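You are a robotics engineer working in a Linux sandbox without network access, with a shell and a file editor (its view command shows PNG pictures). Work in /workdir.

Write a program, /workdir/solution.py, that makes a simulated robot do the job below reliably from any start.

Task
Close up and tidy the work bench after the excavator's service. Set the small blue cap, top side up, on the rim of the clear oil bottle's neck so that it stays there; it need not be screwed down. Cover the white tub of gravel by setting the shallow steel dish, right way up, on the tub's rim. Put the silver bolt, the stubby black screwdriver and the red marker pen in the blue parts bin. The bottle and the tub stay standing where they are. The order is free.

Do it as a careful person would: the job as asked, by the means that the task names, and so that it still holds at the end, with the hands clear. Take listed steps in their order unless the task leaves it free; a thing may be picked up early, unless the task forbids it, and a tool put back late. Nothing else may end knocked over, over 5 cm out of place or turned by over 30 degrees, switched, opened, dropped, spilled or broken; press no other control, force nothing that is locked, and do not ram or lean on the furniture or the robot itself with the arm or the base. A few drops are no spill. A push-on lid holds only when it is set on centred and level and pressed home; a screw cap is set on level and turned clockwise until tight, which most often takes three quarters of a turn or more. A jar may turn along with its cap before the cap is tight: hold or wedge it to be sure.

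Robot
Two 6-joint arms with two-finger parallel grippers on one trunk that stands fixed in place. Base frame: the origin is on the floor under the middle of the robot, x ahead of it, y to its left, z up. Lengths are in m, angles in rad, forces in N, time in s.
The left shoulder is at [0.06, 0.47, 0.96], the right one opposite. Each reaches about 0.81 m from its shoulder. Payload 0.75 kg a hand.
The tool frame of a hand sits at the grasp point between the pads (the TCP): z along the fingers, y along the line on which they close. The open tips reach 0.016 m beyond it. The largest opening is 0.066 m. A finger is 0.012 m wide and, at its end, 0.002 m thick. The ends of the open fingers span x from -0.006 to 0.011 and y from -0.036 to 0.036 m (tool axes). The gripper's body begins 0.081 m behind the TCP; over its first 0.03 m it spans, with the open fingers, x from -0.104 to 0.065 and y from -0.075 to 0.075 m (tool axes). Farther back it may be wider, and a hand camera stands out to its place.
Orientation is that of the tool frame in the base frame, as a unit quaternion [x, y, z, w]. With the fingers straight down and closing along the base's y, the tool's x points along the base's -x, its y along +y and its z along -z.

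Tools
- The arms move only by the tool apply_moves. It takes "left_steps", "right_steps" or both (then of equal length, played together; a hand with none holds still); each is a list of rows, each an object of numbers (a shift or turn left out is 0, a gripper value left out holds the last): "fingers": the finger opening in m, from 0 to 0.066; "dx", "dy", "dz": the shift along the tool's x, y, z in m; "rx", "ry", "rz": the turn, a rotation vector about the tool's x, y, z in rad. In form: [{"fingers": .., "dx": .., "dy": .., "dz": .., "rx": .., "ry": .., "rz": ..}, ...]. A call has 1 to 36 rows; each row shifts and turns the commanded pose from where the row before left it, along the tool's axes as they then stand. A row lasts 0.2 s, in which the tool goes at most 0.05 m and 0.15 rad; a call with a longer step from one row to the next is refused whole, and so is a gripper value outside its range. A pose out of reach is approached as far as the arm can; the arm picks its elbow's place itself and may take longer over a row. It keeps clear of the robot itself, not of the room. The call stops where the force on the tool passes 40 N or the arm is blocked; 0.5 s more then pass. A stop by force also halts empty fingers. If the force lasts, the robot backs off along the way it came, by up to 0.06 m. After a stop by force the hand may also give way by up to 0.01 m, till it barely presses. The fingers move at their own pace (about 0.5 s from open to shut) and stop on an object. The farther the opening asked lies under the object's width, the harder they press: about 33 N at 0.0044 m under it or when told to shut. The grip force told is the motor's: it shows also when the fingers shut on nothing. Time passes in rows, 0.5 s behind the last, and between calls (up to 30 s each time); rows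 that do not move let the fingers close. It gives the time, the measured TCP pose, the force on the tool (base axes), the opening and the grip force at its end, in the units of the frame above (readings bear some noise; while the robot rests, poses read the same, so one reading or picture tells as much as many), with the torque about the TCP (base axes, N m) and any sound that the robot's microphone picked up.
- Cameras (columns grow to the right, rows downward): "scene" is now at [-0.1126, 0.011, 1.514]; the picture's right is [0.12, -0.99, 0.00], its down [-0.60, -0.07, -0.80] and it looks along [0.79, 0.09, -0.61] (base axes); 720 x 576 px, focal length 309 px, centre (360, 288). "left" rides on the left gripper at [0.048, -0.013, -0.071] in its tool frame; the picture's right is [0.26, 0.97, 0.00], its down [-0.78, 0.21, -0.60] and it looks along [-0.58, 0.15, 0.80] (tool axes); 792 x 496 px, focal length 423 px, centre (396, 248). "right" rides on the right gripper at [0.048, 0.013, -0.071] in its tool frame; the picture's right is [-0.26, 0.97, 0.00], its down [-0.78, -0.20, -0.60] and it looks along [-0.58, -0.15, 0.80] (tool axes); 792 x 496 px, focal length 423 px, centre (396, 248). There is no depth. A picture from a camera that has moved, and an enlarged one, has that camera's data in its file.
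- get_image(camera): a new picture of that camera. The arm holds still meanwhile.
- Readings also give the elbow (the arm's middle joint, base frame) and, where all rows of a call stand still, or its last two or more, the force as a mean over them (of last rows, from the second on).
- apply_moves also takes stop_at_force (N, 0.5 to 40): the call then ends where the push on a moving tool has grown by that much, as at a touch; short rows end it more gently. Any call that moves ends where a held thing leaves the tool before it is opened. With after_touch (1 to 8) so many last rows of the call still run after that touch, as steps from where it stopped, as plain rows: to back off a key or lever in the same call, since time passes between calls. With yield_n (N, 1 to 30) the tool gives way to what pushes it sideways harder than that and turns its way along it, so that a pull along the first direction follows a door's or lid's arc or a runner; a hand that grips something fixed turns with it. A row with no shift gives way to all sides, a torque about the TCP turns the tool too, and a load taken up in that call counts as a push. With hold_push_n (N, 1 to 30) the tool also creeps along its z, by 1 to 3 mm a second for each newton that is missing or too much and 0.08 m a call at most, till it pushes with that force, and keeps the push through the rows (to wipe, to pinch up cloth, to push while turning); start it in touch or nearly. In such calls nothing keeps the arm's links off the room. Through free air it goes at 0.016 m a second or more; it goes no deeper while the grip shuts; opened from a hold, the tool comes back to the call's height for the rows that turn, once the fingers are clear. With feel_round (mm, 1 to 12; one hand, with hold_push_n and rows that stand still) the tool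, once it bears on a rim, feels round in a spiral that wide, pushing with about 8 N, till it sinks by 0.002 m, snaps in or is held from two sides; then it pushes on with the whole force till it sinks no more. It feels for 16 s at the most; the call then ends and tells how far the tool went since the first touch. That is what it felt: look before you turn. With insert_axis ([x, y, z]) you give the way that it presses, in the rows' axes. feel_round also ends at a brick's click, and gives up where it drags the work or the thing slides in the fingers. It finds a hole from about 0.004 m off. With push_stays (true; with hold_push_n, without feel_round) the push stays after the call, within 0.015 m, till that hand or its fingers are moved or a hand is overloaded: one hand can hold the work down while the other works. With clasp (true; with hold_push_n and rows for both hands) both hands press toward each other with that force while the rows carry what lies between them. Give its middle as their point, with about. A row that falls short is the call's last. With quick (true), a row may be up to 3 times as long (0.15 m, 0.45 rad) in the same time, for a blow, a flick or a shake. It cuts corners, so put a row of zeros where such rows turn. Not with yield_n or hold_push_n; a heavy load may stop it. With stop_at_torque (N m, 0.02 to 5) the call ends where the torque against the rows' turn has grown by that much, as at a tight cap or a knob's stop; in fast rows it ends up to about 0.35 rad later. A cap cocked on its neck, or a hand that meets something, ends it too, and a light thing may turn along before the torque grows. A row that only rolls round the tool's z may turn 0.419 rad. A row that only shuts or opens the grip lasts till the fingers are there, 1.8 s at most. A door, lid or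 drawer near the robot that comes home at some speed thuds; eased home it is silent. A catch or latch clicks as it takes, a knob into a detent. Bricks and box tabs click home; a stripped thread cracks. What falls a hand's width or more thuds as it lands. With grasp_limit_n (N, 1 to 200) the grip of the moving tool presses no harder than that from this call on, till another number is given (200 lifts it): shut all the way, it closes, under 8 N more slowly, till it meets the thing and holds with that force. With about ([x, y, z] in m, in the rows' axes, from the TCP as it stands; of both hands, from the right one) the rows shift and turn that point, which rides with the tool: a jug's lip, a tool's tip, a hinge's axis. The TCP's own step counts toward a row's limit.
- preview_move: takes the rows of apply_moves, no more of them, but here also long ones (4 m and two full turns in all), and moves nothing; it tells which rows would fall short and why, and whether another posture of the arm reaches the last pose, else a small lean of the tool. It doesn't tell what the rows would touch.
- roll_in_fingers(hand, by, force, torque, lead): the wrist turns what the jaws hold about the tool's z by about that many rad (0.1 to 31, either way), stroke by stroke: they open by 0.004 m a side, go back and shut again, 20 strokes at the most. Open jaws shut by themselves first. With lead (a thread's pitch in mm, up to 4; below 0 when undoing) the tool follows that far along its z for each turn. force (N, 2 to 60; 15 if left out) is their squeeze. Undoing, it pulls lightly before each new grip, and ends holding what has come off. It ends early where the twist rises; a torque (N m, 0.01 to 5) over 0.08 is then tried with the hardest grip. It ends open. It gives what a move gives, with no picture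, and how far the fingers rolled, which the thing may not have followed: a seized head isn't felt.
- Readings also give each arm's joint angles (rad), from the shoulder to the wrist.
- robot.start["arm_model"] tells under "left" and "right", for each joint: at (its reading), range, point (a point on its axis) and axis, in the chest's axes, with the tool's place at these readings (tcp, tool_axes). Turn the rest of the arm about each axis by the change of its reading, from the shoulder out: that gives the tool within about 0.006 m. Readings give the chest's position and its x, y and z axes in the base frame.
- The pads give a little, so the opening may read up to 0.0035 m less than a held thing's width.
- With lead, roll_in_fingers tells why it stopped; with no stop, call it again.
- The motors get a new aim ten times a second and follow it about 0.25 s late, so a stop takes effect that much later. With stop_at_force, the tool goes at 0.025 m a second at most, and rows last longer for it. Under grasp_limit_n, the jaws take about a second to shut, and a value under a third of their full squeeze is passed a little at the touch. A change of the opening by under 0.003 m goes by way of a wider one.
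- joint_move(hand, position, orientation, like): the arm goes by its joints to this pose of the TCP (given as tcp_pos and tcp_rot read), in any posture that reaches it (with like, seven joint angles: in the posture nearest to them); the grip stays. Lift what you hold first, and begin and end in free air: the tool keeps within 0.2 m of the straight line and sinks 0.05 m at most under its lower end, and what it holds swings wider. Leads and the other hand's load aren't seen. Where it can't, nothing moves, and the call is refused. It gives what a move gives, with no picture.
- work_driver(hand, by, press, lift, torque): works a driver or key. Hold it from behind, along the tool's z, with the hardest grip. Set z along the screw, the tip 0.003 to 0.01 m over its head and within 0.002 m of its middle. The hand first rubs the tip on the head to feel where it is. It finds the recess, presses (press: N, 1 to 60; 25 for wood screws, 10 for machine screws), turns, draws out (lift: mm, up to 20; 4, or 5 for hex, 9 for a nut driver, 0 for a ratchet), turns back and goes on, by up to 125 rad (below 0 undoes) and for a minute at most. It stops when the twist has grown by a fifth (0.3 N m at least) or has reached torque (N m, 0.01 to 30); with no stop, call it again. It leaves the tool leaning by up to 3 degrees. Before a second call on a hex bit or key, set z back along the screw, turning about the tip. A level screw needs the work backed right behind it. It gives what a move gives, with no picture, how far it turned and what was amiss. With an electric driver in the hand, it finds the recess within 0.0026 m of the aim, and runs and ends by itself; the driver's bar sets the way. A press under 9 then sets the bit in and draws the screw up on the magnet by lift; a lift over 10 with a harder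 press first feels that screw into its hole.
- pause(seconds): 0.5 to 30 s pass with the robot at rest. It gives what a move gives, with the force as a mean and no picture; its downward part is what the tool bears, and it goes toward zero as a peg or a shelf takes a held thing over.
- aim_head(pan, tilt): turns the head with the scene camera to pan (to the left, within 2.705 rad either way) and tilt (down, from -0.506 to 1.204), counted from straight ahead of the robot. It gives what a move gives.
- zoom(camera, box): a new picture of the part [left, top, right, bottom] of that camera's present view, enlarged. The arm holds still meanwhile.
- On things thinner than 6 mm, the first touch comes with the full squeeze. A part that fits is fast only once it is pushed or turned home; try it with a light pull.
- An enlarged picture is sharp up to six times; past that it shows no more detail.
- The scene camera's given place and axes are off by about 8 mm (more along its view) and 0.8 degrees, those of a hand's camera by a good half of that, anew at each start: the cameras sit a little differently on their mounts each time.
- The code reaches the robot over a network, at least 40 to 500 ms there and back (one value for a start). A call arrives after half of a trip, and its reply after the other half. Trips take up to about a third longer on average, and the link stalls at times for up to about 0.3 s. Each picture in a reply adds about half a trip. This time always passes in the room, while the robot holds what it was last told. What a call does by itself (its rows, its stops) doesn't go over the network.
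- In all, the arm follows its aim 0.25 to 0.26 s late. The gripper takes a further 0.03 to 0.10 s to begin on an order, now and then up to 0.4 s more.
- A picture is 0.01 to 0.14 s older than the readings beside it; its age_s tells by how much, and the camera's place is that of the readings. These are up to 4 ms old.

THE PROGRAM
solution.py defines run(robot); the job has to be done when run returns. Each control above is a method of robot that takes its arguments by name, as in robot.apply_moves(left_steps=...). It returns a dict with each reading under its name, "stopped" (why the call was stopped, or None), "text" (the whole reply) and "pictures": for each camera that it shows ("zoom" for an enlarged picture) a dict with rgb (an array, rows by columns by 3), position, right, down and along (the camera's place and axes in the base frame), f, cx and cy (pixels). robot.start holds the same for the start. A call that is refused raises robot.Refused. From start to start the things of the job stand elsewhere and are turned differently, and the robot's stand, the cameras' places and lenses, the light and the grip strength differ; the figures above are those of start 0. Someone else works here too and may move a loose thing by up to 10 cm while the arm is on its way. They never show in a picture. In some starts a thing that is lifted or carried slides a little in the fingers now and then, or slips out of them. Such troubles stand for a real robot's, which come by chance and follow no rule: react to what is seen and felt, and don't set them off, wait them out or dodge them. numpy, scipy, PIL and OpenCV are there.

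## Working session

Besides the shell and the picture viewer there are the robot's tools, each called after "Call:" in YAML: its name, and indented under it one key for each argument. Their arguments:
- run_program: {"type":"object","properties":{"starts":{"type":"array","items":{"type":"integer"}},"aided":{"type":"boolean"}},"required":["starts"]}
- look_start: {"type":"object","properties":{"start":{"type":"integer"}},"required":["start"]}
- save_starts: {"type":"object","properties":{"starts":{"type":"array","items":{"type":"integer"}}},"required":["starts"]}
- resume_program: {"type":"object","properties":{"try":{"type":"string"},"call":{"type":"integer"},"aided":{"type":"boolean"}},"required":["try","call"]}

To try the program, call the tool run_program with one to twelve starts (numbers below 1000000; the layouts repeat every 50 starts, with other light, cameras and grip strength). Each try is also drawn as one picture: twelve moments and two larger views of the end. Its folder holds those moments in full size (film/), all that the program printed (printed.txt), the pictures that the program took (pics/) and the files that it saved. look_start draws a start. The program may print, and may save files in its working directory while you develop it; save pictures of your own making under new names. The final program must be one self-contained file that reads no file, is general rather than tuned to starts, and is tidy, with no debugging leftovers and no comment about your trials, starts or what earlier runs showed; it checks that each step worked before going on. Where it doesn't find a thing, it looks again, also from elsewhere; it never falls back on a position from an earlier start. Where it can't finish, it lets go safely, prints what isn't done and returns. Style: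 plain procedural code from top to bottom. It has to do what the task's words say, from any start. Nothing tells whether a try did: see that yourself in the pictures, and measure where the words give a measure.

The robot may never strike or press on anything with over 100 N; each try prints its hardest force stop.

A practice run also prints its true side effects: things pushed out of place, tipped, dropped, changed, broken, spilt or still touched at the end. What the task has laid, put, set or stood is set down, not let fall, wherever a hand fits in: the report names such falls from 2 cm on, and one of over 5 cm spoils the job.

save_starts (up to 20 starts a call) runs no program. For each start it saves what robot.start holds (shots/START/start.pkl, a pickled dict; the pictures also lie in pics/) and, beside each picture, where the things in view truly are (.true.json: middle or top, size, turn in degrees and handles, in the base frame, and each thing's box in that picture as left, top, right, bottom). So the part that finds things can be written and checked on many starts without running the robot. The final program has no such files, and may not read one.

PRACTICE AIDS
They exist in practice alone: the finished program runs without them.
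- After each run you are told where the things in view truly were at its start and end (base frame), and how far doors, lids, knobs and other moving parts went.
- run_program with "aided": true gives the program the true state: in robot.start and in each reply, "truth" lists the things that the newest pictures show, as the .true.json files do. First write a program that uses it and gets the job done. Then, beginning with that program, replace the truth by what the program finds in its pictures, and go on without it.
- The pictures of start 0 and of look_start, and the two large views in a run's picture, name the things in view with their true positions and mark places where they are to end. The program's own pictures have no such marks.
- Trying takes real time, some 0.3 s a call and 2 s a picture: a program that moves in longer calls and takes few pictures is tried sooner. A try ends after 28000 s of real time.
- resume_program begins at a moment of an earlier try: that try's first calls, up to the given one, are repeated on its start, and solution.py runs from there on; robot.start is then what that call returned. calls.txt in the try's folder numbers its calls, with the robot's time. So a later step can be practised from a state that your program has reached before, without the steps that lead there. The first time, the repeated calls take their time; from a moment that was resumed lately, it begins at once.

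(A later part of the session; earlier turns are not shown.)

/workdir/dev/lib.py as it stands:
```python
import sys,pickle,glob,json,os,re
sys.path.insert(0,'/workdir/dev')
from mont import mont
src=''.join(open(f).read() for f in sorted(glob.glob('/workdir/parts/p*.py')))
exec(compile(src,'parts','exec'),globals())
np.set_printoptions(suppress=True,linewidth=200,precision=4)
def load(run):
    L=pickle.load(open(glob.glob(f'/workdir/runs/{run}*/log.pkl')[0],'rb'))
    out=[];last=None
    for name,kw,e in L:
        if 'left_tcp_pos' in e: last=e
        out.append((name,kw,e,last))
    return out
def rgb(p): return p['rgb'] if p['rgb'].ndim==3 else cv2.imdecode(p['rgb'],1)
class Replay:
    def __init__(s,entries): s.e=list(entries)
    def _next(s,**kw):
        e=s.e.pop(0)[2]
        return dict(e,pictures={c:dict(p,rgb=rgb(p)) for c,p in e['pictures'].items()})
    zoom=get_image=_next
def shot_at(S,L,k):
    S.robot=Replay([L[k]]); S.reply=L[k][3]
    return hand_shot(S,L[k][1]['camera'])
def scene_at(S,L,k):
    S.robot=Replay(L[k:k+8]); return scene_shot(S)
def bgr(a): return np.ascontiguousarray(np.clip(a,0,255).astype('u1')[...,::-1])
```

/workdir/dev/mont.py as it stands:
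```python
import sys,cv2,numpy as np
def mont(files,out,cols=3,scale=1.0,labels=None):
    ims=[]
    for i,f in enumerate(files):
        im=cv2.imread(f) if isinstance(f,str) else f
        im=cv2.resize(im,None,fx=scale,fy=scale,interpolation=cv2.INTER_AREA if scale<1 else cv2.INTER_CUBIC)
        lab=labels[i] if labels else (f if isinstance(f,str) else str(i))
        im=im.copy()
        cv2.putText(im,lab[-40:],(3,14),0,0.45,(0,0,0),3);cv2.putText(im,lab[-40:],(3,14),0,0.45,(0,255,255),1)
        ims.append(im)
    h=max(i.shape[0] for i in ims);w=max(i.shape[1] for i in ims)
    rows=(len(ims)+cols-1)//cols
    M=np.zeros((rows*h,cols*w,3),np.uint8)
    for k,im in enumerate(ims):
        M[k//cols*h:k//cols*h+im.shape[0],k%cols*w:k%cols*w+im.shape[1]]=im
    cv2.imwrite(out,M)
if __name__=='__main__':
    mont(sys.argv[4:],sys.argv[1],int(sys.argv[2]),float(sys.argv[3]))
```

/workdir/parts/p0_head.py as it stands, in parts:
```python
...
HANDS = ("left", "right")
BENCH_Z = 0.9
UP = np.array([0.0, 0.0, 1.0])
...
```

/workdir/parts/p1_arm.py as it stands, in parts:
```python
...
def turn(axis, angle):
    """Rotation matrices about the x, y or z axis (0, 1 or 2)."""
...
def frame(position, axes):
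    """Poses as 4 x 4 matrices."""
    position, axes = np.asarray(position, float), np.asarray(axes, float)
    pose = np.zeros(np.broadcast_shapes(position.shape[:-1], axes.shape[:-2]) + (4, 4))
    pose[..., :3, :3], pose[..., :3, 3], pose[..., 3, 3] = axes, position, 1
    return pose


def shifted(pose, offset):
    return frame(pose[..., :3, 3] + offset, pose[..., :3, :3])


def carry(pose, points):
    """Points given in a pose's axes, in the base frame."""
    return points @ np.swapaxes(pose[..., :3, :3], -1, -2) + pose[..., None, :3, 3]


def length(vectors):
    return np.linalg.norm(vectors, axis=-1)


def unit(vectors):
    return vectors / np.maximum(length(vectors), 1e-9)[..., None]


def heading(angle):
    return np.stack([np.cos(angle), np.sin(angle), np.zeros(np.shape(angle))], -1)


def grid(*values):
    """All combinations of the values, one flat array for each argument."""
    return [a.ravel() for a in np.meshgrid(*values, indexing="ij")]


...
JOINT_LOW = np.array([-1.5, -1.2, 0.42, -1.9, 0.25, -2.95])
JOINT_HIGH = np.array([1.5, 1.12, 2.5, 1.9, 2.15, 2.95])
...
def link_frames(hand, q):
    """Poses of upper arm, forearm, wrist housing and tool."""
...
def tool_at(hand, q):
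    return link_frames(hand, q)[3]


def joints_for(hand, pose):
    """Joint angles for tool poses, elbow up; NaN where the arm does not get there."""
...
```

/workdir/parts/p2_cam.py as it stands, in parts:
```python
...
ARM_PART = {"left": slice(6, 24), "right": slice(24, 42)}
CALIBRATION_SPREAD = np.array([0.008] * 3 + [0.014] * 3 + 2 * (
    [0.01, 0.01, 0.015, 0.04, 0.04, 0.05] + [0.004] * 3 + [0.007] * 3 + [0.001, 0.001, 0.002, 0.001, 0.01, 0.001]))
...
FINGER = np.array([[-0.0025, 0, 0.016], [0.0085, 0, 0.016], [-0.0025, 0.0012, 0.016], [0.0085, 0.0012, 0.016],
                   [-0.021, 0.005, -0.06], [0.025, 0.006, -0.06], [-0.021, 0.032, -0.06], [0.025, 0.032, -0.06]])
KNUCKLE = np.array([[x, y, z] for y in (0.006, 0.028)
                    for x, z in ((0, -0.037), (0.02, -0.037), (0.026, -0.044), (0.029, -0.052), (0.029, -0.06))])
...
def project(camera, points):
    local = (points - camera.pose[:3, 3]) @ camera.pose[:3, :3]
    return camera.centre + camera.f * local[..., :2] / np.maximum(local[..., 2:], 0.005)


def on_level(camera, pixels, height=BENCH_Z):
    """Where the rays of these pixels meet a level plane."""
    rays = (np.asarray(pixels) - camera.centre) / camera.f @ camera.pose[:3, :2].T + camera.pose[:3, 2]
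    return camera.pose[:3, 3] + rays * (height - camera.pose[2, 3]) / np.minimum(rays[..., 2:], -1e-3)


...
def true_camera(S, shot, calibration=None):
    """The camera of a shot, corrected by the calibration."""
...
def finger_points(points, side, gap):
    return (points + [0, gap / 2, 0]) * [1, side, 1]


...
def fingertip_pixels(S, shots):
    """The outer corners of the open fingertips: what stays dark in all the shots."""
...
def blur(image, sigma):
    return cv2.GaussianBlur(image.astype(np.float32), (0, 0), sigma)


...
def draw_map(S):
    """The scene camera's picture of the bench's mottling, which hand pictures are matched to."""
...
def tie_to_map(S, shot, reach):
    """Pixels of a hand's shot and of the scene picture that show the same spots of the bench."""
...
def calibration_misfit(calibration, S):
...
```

View /workdir/view/m.png

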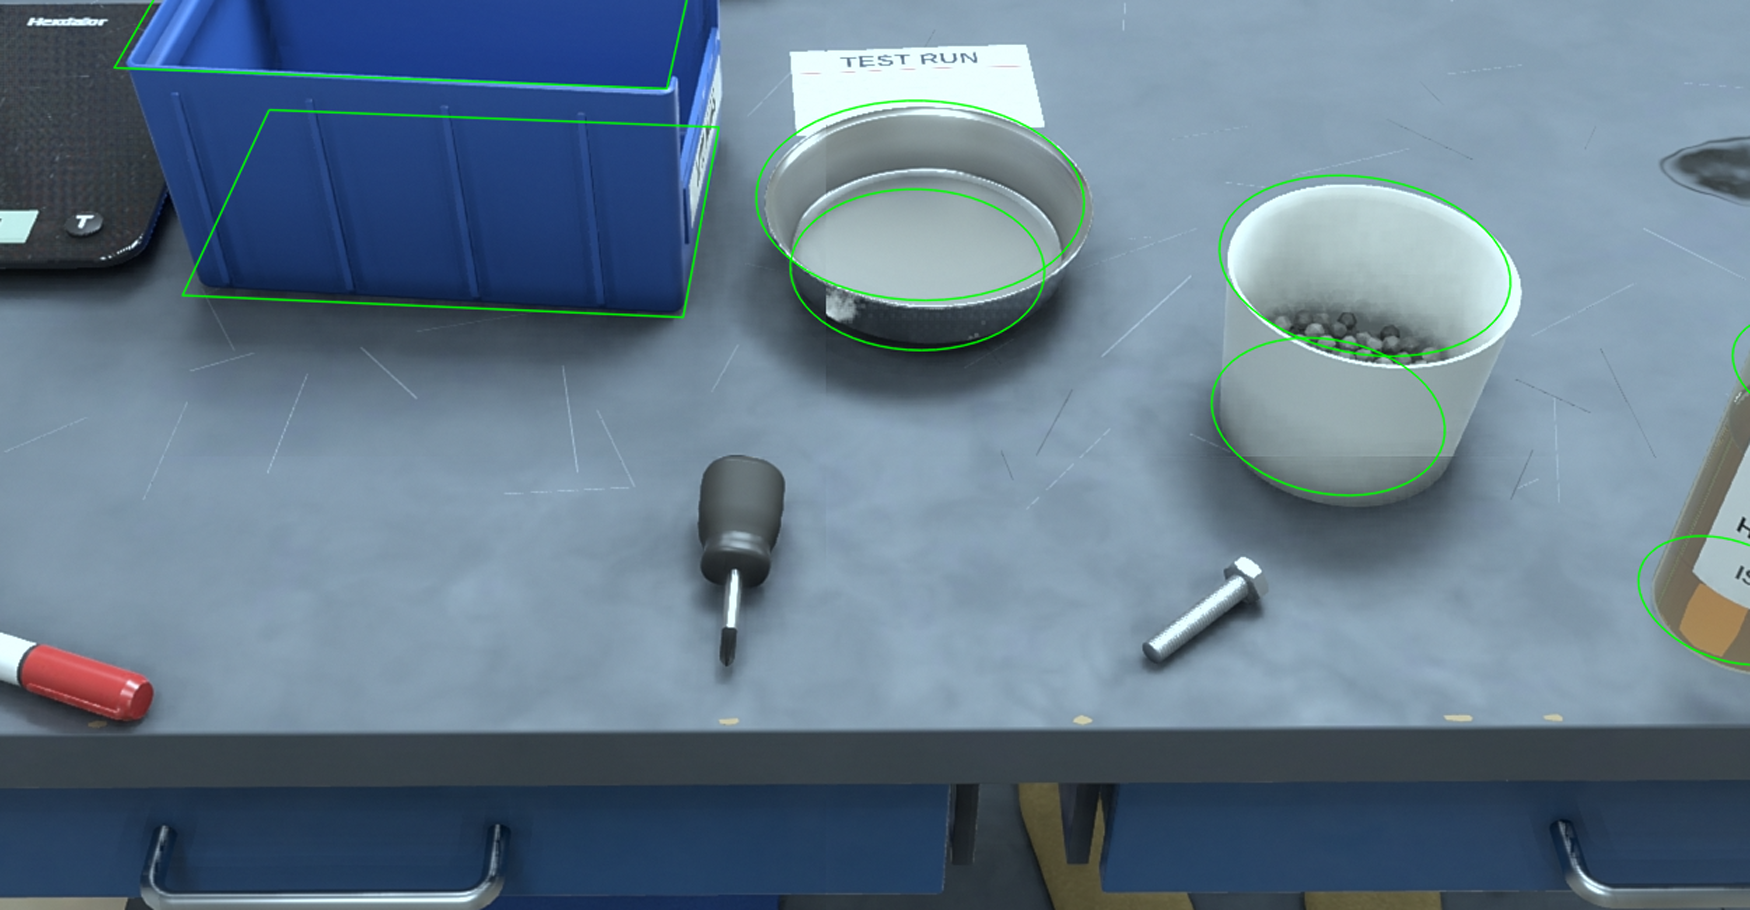

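View /workdir/view/m2.png

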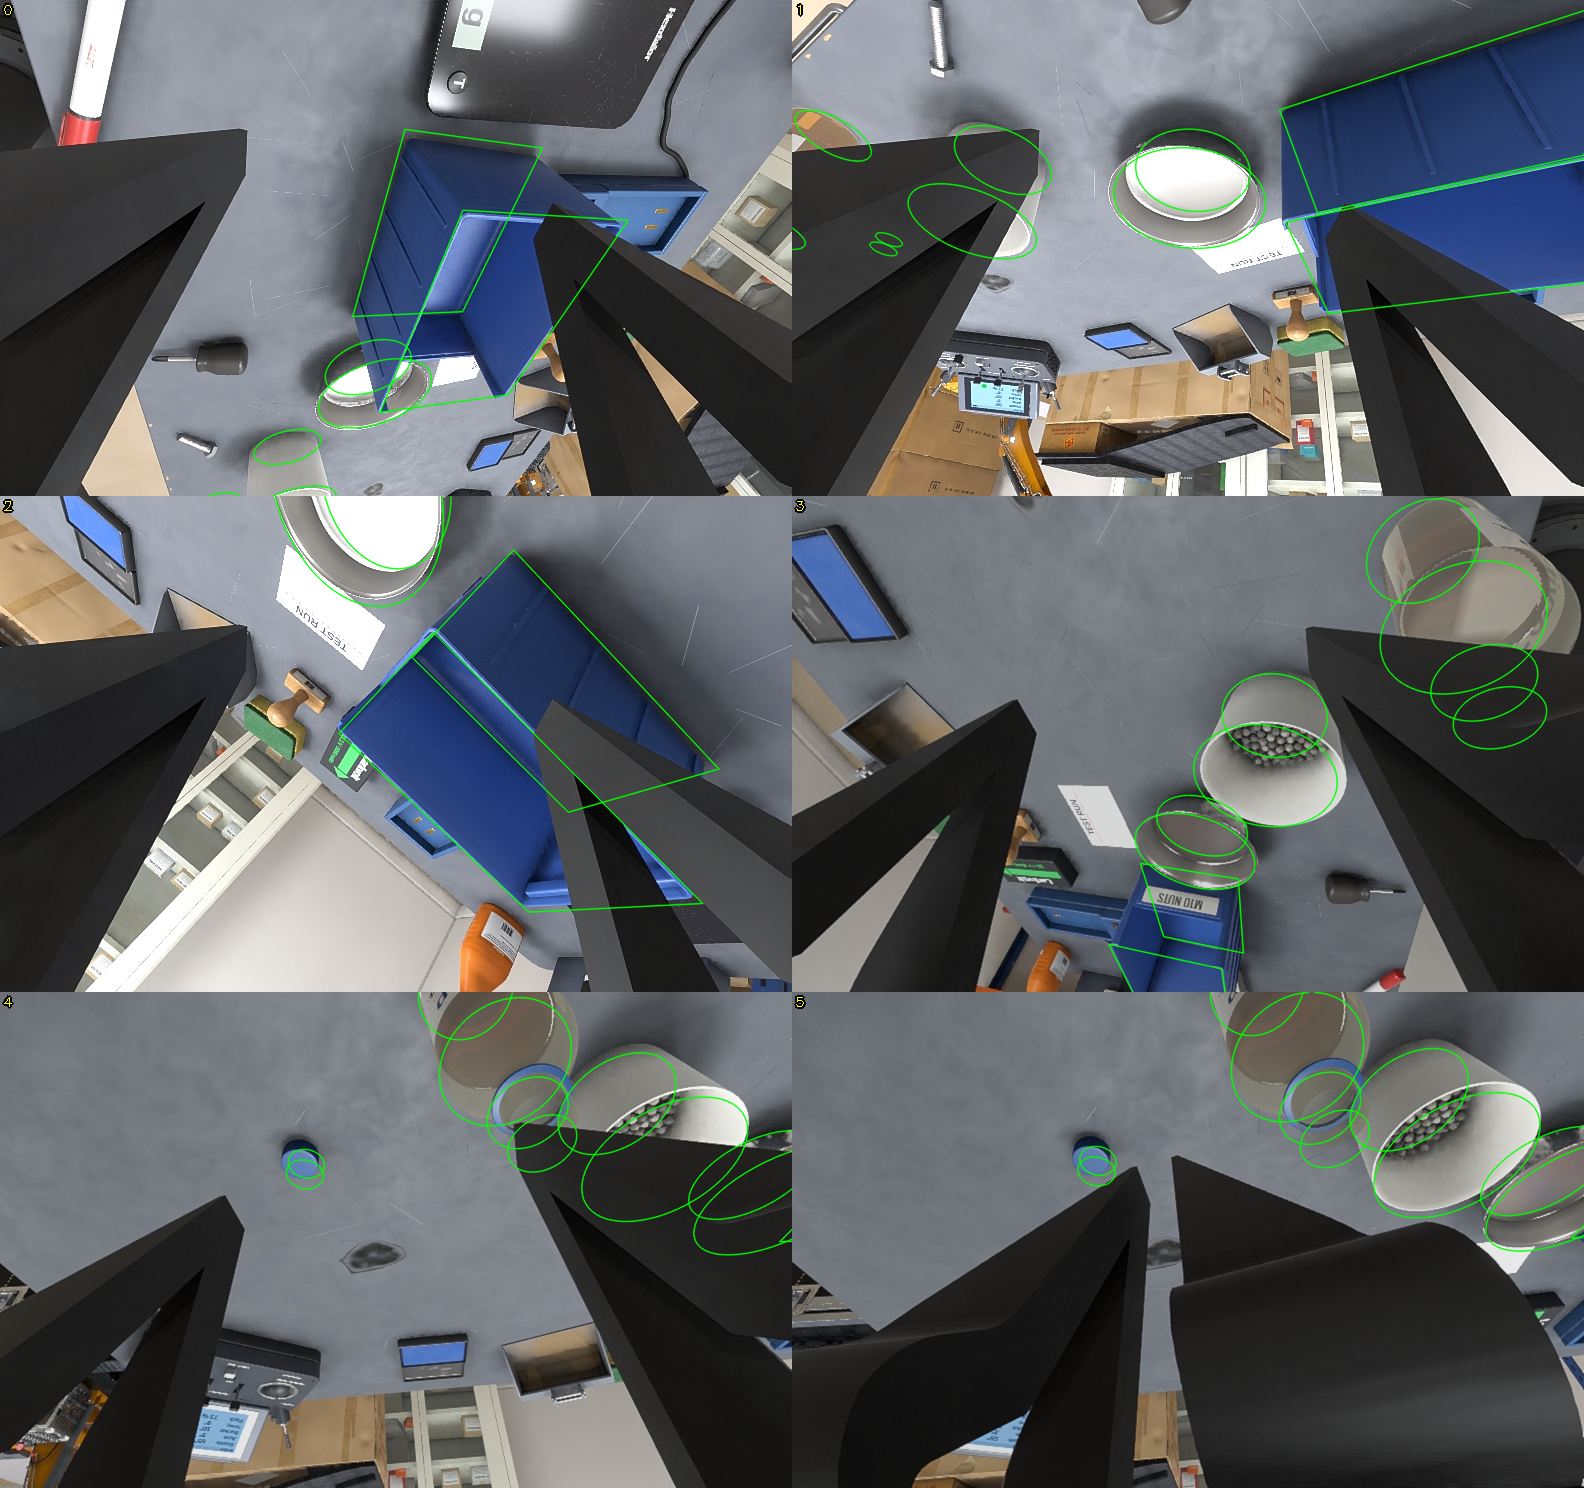

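```bash
cd /workdir; cat > /tmp/f4.py <<'E'
exec(open('dev/lib.py').read())
from scipy.ndimage import map_coordinates
from scipy.optimize import minimize
L=load('006')
S=SimpleNamespace(calibration=pickle.load(open('runs/006_start2/cal2.pkl','rb')),fingertips=[],ties=[])
T={t['name']:t for t in json.load(open('shots/2/pics/000_scene.true.json'))['things']}
S.scene=scene_at(S,L,4); draw_map(S)
ks={'left':(17,21,26,33,38,40),'right':(45,52,56,63,67,72)}
sh={h:[shot_at(S,L,k) for k in ks[h]] for h in HANDS}
S.ties=[t for h in HANDS for t in (tie_to_map(S,s,6) for s in sh[h]) if t]
tips=[fingertip_pixels(S,sh[h]) for h in HANDS]
img=blur(S.scene.rgb,0.8); cam=true_camera(S,S.scene)
def samp(px): return np.stack([map_coordinates(img[...,c],px.T[::-1],order=1) for c in range(3)],-1)
a=np.linspace(0,2*np.pi,80,endpoint=False)
feat={}
for n,r,z in (('lid',.0165,.916),('tub of model gravel',.058,.985),('steel parts dish',.075,.942),('bottle of hydraulic oil',.018,1.065)):
    def sc(p):
        P=heading(a)*p[2]+[p[0],p[1],z]; u=project(cam,P); t=unit(np.roll(u,1,0)-np.roll(u,-1,0))[:,::-1]*[1,-1]
        return -np.sqrt(length(samp(u+t)-samp(u-t))).mean()
    c=T[n]['centre']
    best=min(((sc(p),p) for p in np.array(grid(c[0]+np.arange(-.009,.009,.001),c[1]+np.arange(-.009,.009,.001),[r-.001,r,r+.001])).T),key=lambda x:x[0])[1]
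    o=minimize(sc,best,method='Nelder-Mead',options=dict(initial_simplex=best+np.r_[[np.zeros(3)],np.eye(3)*.0005],xatol=1e-5))
    print(n,(o.x[:2]-c[:2])*1000,o.x[2]); feat[n]=(project(cam,np.array([*o.x[:2],z])),z,np.array(c[:2]))
pickle.dump((S.scene.given,S.ties,tips,feat),open('/tmp/cal_data.pkl','wb'))
def rep(S):
    cam=true_camera(S,S.scene); print('  err',[((on_level(cam,u,z)[:2]-c)*1000).round(1) for u,z,c in feat.values()])
rep(S); S.calibration=pickle.load(open('runs/006_start2/cal.pkl','rb')); rep(S)
E
python3 /tmp/f4.py
```

```text
lid [-10.7271  -2.4804] 0.016393668428656905
tub of model gravel [-6.7202 -2.4568] 0.058292834425499984
steel parts dish [-4.9963 -3.6032] 0.07485674493219796
bottle of hydraulic oil [-0.463  -6.9179] 0.01692119962182712
  err [array([-10.7,  -2.5]), array([-6.7, -2.5]), array([-5. , -3.6]), array([-0.5, -6.9])]
  err [array([-8.4, -2.4]), array([-5.1, -1.9]), array([-3.7, -2.6]), array([ 1.5, -6.9])]
```

```bash
cd /workdir; cat runs/006_start2/printed.txt | head -60; cat > /tmp/f5.py <<'E'
exec(open('dev/lib.py').read())
given,ties,tips,feat=pickle.load(open('/tmp/cal_data.pkl','rb'))
S=SimpleNamespace(calibration=np.zeros(42),fingertips=tips,ties=ties,scene=SimpleNamespace(hand=None,given=given))
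F=list(feat.values())[:3]
def err(c):
    cam=true_camera(S,S.scene,c); return np.array([on_level(cam,u,z)[:2]-p for u,z,p in F])
for tp in ([],tips):
  S.fingertips=tp
  for w in (0,1/0.0004):
    o=least_squares(lambda c:np.r_[calibration_misfit(c,S),err(c).ravel()*w],np.zeros(42),loss='soft_l1',x_scale=CALIBRATION_SPREAD)
    c=o.x; m=calibration_misfit(c,S)
    print('tips',len(tp),'w',w,'cost',o.cost,'prior',(m[:42]**2).sum(),'rms',np.sqrt(np.mean(m[42:]**2))*2,(err(c)*1000).round(1).tolist())
    print(c[:3]*1000,np.degrees(c[3:6]))
    for h in HANDS: y=c[ARM_PART[h]]; print(np.degrees(y[:6]).round(2),(y[6:9]*1000).round(1),np.degrees(y[9:12]).round(2),np.degrees(y[12:]).round(2))
E
python3 /tmp/f5.py
```

```text
left [0.3  0.47 1.19] 0 0 miss 2.0 -> 2.0 1
right [ 0.3  -0.47  1.19] 0 0 miss 1.5 -> 1.5 1
left [0.33 0.42 1.17] 0 0 miss 2.9 -> 0.6 5
   tie 24 0.49
left [0.5  0.4  1.17] 0.3 1.5 miss 3.8 -> 1.1 3
   tie 38 0.4
left [0.42 0.12 1.17] 0.35 0 miss 1.5 -> 0.9 4
   tie 40 0.42
left [0.5  0.1  1.17] 0.6 -1.0 miss 1.6 -> 4.4 6
   tie 40 0.47
left [0.42 0.2  1.17] 0.2 2.6 miss 2.7 -> 0.6 4
   tie 40 0.46
left [0.42 0.25 1.17] 0.2 -1.4 miss 1.0 -> 1.0 1
   tie 40 0.63
left [0.3  0.47 1.19] 0 0 miss 2.9 -> 2.9 1
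right [ 0.33 -0.42  1.17] 0 0 miss 2.9 -> 1.1 3
   tie 40 0.66
right [ 0.5  -0.4   1.17] 0.3 -1.5 miss 2.9 -> 2.1 6
   tie 40 0.6
right [ 0.42 -0.12  1.17] 0.35 0 miss 4.7 -> 0.6 3
   tie 40 0.71
right [ 0.5  -0.1   1.17] 0.6 1.0 miss 5.5 -> 2.1 6
   tie 40 0.59
right [ 0.42 -0.2   1.17] 0.2 -2.6 miss 2.8 -> 1.0 3
   tie 40 0.83
right [ 0.42 -0.25  1.17] 0.2 1.4 miss 2.8 -> 1.1 4
   tie 40 0.82
right [ 0.3  -0.47  1.19] 0 0 miss 3.2 -> 3.2 1
12 0.5254478995845193
[ 2.3348 12.6745 -3.7642] [ 0.1904  0.4528 -0.8024]
[-1.5506  0.0921 -0.0614  3.2383  0.1689 -0.7348] [-2.6779 -0.558   8.0122] [-0.2234  0.3534  0.0072] [ 0.      0.0349 -0.1763 -0.      0.0352 -0.    ]
[-1.3077  0.2793 -0.1935  1.5185  2.916  -2.6991] [-3.0521  4.1333 -3.818 ] [-0.5552  0.5013 -0.0814] [ 0.      0.0043  0.1397  0.     -0.598   0.    ]
12 0.5102988455221467
[ 2.72   12.4683 -3.8592] [ 0.1984  0.4694 -0.7871]
[-1.5539  0.1465 -0.1373  3.2342  0.1815 -0.7598] [-2.4189 -0.3765  8.0757] [-0.184  0.317  0.003] [ 0.      0.0317 -0.1644 -0.      0.0922  0.    ]
[-1.307   0.1692 -0.1707  1.5301  2.7467 -2.7291] [-3.0343  4.3221 -4.073 ] [-0.5217  0.4956 -0.0752] [-0.      0.01    0.1975  0.     -0.6516  0.    ]
left [0.25 0.19 1.17] 0 -2.8 miss 3.8 -> 3.8 1
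left [0.25 0.19 1.17] 0 -2.2399999999999998 miss 2.3 -> 2.3 1
left [0.25 0.19 1.17] 0 -1.68 miss 2.4 -> 2.4 1
left [0.25 0.19 1.17] 0 -1.12 miss 1.2 -> 1.2 1
left [0.25 0.19 1.17] 0 -0.56 miss 2.3 -> 2.3 1
left [0.25 0.19 1.17] 0 0.0 miss 1.7 -> 1.7 1
left [0.25 0.19 1.17] 0 0.5599999999999996 miss 1.3 -> 1.3 1
left [0.25 0.19 1.17] 0 1.1199999999999997 miss 1.5 -> 1.5 1
left [0.25 0.19 1.17] 0 1.6799999999999997 miss 1.9 -> 1.9 1
left [0.25 0.19 1.17] 0 2.2399999999999993 miss 1.1 -> 1.1 1
left [0.25 0.19 1.17] 0 2.8 miss 1.1 -> 1.1 1
left [0.2789 0.1474 1.1888] 0.7 2.8 miss 1.4 -> 1.4 1
left [0.2789 0.1474 1.1888] 0.7 1.8666666666666667 miss 1.7 -> 1.7 1
left [0.2789 0.1474 1.1888] 0.7 0.9333333333333333 miss 2.0 -> 2.0 1
left [0.2789 0.1474 1.1888] 0.7 0.0 miss 1.7 -> 1.7 1
left [0.2789 0.1474 1.1888] 0.7 -0.9333333333333331 miss 2.8 -> 2.8 1
left [0.2789 0.1474 1.1888] 0.7 -1.8666666666666663 miss 1.3 -> 1.3 1
left [0.2789 0.1474 1.1888] 0.7 -2.8 miss 1.4 -> 1.4 1
left [0.25 0.19 1.17] 0 -2.8 miss 1.6 -> 1.6 1
left [0.25 0.19 1.17] 0 -2.0999999999999996 miss 1.0 -> 1.0 1
left [0.25 0.19 1.17] 0 -1.4 miss 2.0 -> 2.0 1
left [0.25 0.19 1.17] 0 -0.7000000000000002 miss 1.3 -> 1.3 1
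left [0.25 0.19 1.17] 0 0.0 miss 1.0 -> 1.0 1
left [0.25 0.19 1.17] 0 0.7000000000000002 miss 1.0 -> 1.0 1
tips 0 w 0 cost 42.52649008132414 prior 37.22168329642943 rms 0.5166514352116791 [[-8.8, -2.7], [-5.3, -2.2], [-3.8, -2.9]]
[ 2.4491 12.5333 -3.9863] [ 0.2012  0.4563 -0.8172]
[-1.59  0.13 -0.12  3.25  0.14 -0.78] [-2.5 -0.7  7.7] [-0.21  0.32  0.01] [-0.    0.04 -0.16  0.   -0.04  0.  ]
[-1.32  0.17 -0.15  1.53  2.96 -2.71] [-3.1  4.  -2.7] [-0.56  0.5  -0.08] [ 0.    0.01  0.12  0.   -0.45  0.  ]
tips 0 w 2500.0 cost 66.43366448747177 prior 46.962266407941144 rms 0.5984730276048911 [[-2.7, -1.6], [-0.9, -0.0], [-0.0, 0.2]]
[ 3.0842 13.3713 -3.8392] [ 0.1191  0.357  -0.5703]
[-1.25  0.13 -0.3   3.28  0.49 -0.75] [-2.5 -0.8 10. ] [-0.23  0.33  0.  ] [-0.    0.03 -0.23  0.    0.18 -0.  ]
[-1.29  0.97 -0.4   1.48  3.01 -2.93] [-3.3  4.4 -6. ] [-0.5   0.53 -0.09] [-0.    0.02 -0.03  0.   -1.28  0.  ]
tips 2 w 0 cost 53.10544578905932 prior 46.25926642007911 rms 0.5943507188719941 [[-10.2, -2.8], [-6.3, -2.5], [-4.6, -3.5]]
[ 2.4768 12.681  -4.1644] [ 0.2133  0.4747 -0.8879]
[-1.66  0.12  0.3   3.25 -0.2  -0.87] [-2.2 -0.5  5.5] [-0.2   0.28  0.08] [ 0.    0.05 -0.16 -0.   -0.27 -0.  ]
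[-1.34  0.45 -1.49  1.57  3.5  -2.73] [-1.8  4.3  1.3] [-0.52  0.34 -0.01] [-0.   -0.04  0.33  0.   -0.07  0.  ]
tips 2 w 2500.0 cost 83.21953261660096 prior 53.96427171045552 rms 0.7117657178828947 [[-2.9, -1.7], [-1.1, -0.1], [-0.1, 0.0]]
[ 3.2064 13.6981 -4.139 ] [ 0.108   0.3491 -0.6018]
[-1.27 -0.12  0.8   3.28 -0.3  -0.84] [-2.2 -0.5  5.6] [-0.2   0.29  0.08] [ 0.    0.06 -0.25  0.   -0.31  0.  ]
[-1.25  1.75 -2.4   1.46  4.17 -3.  ] [-1.8  4.5  1.2] [-0.47  0.36  0.  ] [-0.   -0.06  0.07  0.   -0.55  0.  ]
```

```bash
cd /workdir; cat > parts/p3_shape.py <<'E'
# ---------------------------------------------------------------- the things and their shapes
# A thing's pose has its origin under its middle, z up and x along its length.

RODS = ("marker", "screwdriver", "bolt")
AXIS_HEIGHT = {"marker": 0.009, "screwdriver": 0.0165, "bolt": 0.0065}
# Turned shapes as rings: place along the axis and radius.
RINGS = {
    "cap": [(0, 0.017), (0.016, 0.017)],
    "bottle": [(0, 0.034), (0.125, 0.034), (0.165, 0.018), (0.188, 0.015)],
    "dish": [(0, 0.06), (0.02, 0.067), (0.042, 0.075)],
    "tub": [(0, 0.05), (0.085, 0.058)],
    "marker": [(x, 0.009) for x in np.linspace(-0.0675, 0.0675, 8)],
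    "screwdriver": [(-0.0475, 0.012), (-0.035, 0.0165), (-0.015, 0.0165), (0.005, 0.013), (0.025, 0.003), (0.0475, 0.003)],
    "bolt": [(-0.029, 0.009), (-0.022, 0.009), (-0.005, 0.005), (0.012, 0.005), (0.029, 0.005)]}
BIN_HALF, BIN_HEIGHT, BIN_LIP, BIN_FLOOR = np.array([0.1175, 0.075]), 0.125, 0.068, 0.005
# What the arms keep clear of, as prisms: x, y, half length, half width, rounding and height.
PRISMS = {
    "cap": [(0, 0, 0, 0, 0.017, 0.016)],
    "bottle": [(0, 0, 0, 0, 0.04, 0.15), (0, 0, 0, 0, 0.026, 0.19)],
    "dish": [(0, 0, 0, 0, 0.075, 0.042)],
    "tub": [(0, 0, 0, 0, 0.06, 0.086)],
    "marker": [(0, 0, 0.059, 0, 0.009, 0.018)],
    "screwdriver": [(-0.021, 0, 0.01, 0, 0.0165, 0.033), (0.025, 0, 0.02, 0, 0.003, 0.02)],
    "bolt": [(0, 0, 0.021, 0, 0.008, 0.016)],
    "bin": [(0, 0.073, 0.1175, 0.002, 0, BIN_HEIGHT), (0, -0.073, 0.1175, 0.002, 0, BIN_HEIGHT),
            (-0.112, 0, 0.0055, 0.075, 0, BIN_HEIGHT), (0.113, 0, 0.0045, 0.075, 0, BIN_LIP)]}


def standing(x, y, yaw=0.0, z=BENCH_Z):
    x, y, yaw, z = np.broadcast_arrays(x, y, yaw, z)
    return frame(np.stack([x, y, z], -1), turn(2, yaw))


def ring(name, place, radius, count):
    """Points on a circle round a thing's axis."""
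    points = heading(np.linspace(0, 2 * np.pi, count, endpoint=False)) * radius + [0, 0, place]
    return points[:, [2, 0, 1]] + [0, 0, AXIS_HEIGHT[name]] if name in RODS else points


def surface_points(name):
    if name == "bin":
        return np.stack(grid(BIN_HALF[0] * np.array([-1, 1]), BIN_HALF[1] * np.array([-1, 1]), [0, BIN_HEIGHT]), -1)
    return np.concatenate([ring(name, place, radius, 8 if name in RODS else 24) for place, radius in RINGS[name]])


def distance_to(name, pose, points):
    """Distance of points from a thing, below zero inside it."""
    x, y, z = np.moveaxis((points - pose[:3, 3].astype(points.dtype)) @ pose[:3, :3].astype(points.dtype), -1, 0)
    nearest = np.inf
    for middle_x, middle_y, half_x, half_y, rounding, height in PRISMS[name]:
        a, b = np.maximum(np.abs(x - middle_x) - half_x, 0), np.maximum(np.abs(y - middle_y) - half_y, 0)
        beside, above = np.sqrt(a * a + b * b) - rounding, z - height
        outside = np.sqrt(np.maximum(beside, 0) ** 2 + np.maximum(above, 0) ** 2)
        nearest = np.minimum(nearest, outside + np.minimum(np.maximum(beside, above), 0))
    return nearest


def search(cost, low, high, count, rounds=6):
    """The cheapest point of a box: random tries, then ever finer ones round the best."""
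    random, low, high = np.random.default_rng(0), np.array(low, float), np.array(high, float)
    tries = random.uniform(low, high, (count, len(low)))
    costs = cost(tries)
    for step in range(rounds):
        best = np.argsort(costs)[:max(16 >> step // 2, 2)]
        if not np.isfinite(costs[best[0]]):
            break
        best = best[np.isfinite(costs[best])]
        scatter = random.normal(size=(192, len(low))) * (high - low) * 0.08 * 0.6 ** step
        fresh = np.clip(tries[np.resize(best, 192)] + scatter, low, high)
        tries, costs = np.r_[tries[best], fresh], np.r_[costs[best], cost(fresh)]
    return tries[costs.argmin()], costs.min()


E
cat > parts/p5_plan.py <<'E'
# ---------------------------------------------------------------- planning

def block(xs, ys, zs):
    return np.stack(grid(*(np.linspace(*span) for span in (xs, ys, zs))), -1)


GRIPPER = np.concatenate([
    block((-0.035, 0.025, 6), (-0.075, 0.075, 15), (-0.08, -0.08, 1)),
    block((-0.035, 0.025, 3), (-0.075, 0.075, 5), (-0.105, -0.105, 1)),
    block((-0.112, -0.045, 7), (-0.025, 0.025, 4), (-0.088, -0.088, 1)),
    block((-0.115, -0.06, 3), (-0.025, 0.025, 2), (-0.11, -0.135, 2)),
    block((0.035, 0.066, 4), (-0.03, 0.03, 5), (-0.064, -0.095, 2))])
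FINGER_EDGES = np.concatenate([FINGER[:4] + share * (FINGER[4:] - FINGER[:4]) for share in np.linspace(0, 1.2, 9)]
                              + [KNUCKLE])
LINK_RADIUS = 0.045
PAD = np.array([0.003, 0.0, 0.01])
# How things are gripped: opening, height of the fingertips, turn round the thing, span along it,
# distance from its axis, slope of the gripped wall and bank allowed on top of that.
GRIPS = {name: SimpleNamespace(**dict(zip(("opening", "tips", "round", "along", "radius", "slope", "bank"), row)))
         for name, row in {
             "cap": (0.056, 0.0025, np.pi, (0, 0), 0, 0, 0),
             "dish": (0.03, 0.016, np.pi, (0, 0), 0.0675, 0.33, 0),
             "marker": (0.038, 0.0015, 0, (-0.02, 0.02), 0, 0, 0.08),
             "screwdriver": (0.056, 0.004, 0, (-0.028, -0.022), 0, 0, 0.15),
             "bolt": (0.034, 0.0008, 0, (-0.008, 0), 0, 0, 0)}.items()}
BLOCKED = 50.0


def clearance(S, hand, q, gap, load=None, touching=()):
    """Distance of an arm, and of a load given in its tool's axes, from the things and the bench.

    Fingers and load may come near the bench and the things named in touching."""
    _, fore, housing, tool = link_frames(hand, q)
    soft = [finger_points(FINGER_EDGES, side, gap) for side in (-1, 1)] + ([] if load is None else [load])
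    soft, body = carry(tool, np.concatenate(soft)), carry(tool, GRIPPER)
    links = np.concatenate([carry(fore, block((-0.03, 0.3, 12), (0, 0, 1), (0, 0, 1))),
                            carry(tool, block((0, 0, 1), (0, 0, 1), (-0.135, -0.2, 3)))], -2)
    points = np.concatenate([soft, body, links], -2).astype(np.float32)
    radii = np.repeat([0, 0, LINK_RADIUS], [part.shape[-2] for part in (soft, body, links)]).astype(np.float32)
    hard = np.s_[soft.shape[-2]:]
    nearest = (points[..., hard, 2] - radii[hard]).min(-1) - BENCH_Z - 0.005
    if "bench" not in touching:
        nearest = np.minimum(nearest, soft[..., 2].min(-1) - BENCH_Z)
    for name, pose in S.things.items():
        part = hard if name in touching else np.s_[:]
        nearest = np.minimum(nearest, (distance_to(name, pose, points[..., part, :]) - radii[part]).min(-1))
    return nearest


def crowding(distance, wanted=0.025):
    return 4 * np.maximum(1 - distance / wanted, 0) ** 2 + np.where(distance < 0.004, BLOCKED, 0)


def awkwardness(hand, q):
    """Cost of a posture: near a joint's limit, with the wrist far rolled or the hand far tilted."""
    room = np.minimum(q - JOINT_LOW, JOINT_HIGH - q)
    tilt = np.arccos(np.clip(-tool_at(hand, q)[..., 2, 2], -1, 1))
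    return (2 * (np.maximum(1 - room / 0.3, 0) ** 2).sum(-1) + 0.3 * q[..., 3] ** 2 + 0.03 * q[..., 5] ** 2
            + 1.2 * tilt ** 2)


def approach(hand, pose, way, distances):
    """Joint angles on the straight way out from poses, at these distances."""
    offsets = np.asarray(way)[..., None, :] * np.asarray(distances)[:, None]
    return joints_for(hand, shifted(pose[..., None, :, :], offsets))


def approach_cost(S, hand, q, gap, load, touching):
    """Cost of approaches, each given as joint angles from its inner end outward."""
    cost = awkwardness(hand, q[:, 0])
    cost[np.isnan(q).any((1, 2))] = np.inf
    tried = np.argsort(cost)[:600]
    tried = tried[np.isfinite(cost[tried])]
    result = np.full(len(q), np.inf)
    if len(tried):
        result[tried] = cost[tried] + crowding(clearance(S, hand, q[tried], gap, load, touching).min(1))
    return result


def grip_box(name):
    grip = GRIPS[name]
    return [-grip.round, -1, -0.85, -grip.bank, grip.along[0]], [grip.round, 1, 0.85, grip.bank, grip.along[1]]


def grip_poses(name, numbers):
    """Tool poses in a thing's axes, from turn round it, side, pitch, bank and place along it."""
    grip, (angle, side, pitch, bank, along) = GRIPS[name], numbers.T
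    axes = turn(0, bank - grip.slope) @ turn(2, np.where(side > 0, np.pi, 0)) @ turn(1, np.pi + pitch)
    tips = np.concatenate([finger_points(FINGER[:2], s, 0 if grip.slope else grip.opening) for s in (-1, 1)])
    pad_height = grip.tips - ((tips - PAD) @ axes[:, 2].T).min(0)
    pad = np.stack([along, np.full(len(along), grip.radius), pad_height], -1)
    return frame([0, 0, 0], turn(2, angle)) @ frame(pad - axes @ PAD, axes)


def way_to_grip(tool):
    """The way out from a grip; it keeps the thing in the hand camera's view."""
    return unit(0.3 * tool[..., :3, 0] - tool[..., :3, 2] + 0.5 * UP * np.abs(tool[..., 2:3, 0]))


def goal_box(S, name, goal):
    """Range of x, y, turn, roll, height and slant of the way in, where a thing is set down."""
    if goal == "bin":
        return [-0.1, -0.06, -np.pi, -0.7, 0.002, 0], [0.1, 0.06, np.pi, 0.7, 0.035, 1]
    if goal == "bench":
        return [0.36, -0.3, -np.pi, 0, 0, 0], [0.62, 0.4, np.pi, 0, 0, 1]
    return [0, 0, -np.pi, 0, 0, 0], [0, 0, np.pi, 0, 0, 0]


def goal_poses(S, name, goal, numbers):
    x, y, yaw, roll, height, _ = numbers.T
    if goal == "bench":
        return standing(x, y, yaw)
    seat = BIN_FLOOR if goal == "bin" else RINGS[goal][-1][0]
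    axis = np.array([0, 0, AXIS_HEIGHT.get(name, 0)])
    return S.things[goal] @ standing(x, y, yaw, seat + height) @ frame(axis - turn(0, roll) @ axis, turn(0, roll))


def way_to_goal(tool, numbers):
    slant = numbers[..., 5:]
    return unit((1 - slant) * UP - slant * tool[..., :3, 2])


GRIP_WAY, GOAL_WAY = (0, 0.04, 0.11), (0, 0.02, 0.045)


def grip_cost(S, hand, name, grips):
    tool = S.things[name] @ grips
    return approach_cost(S, hand, approach(hand, tool, way_to_grip(tool), GRIP_WAY),
                         GRIPS[name].opening, None, ("bench", name))
E
echo
```

```text
(no output)
```

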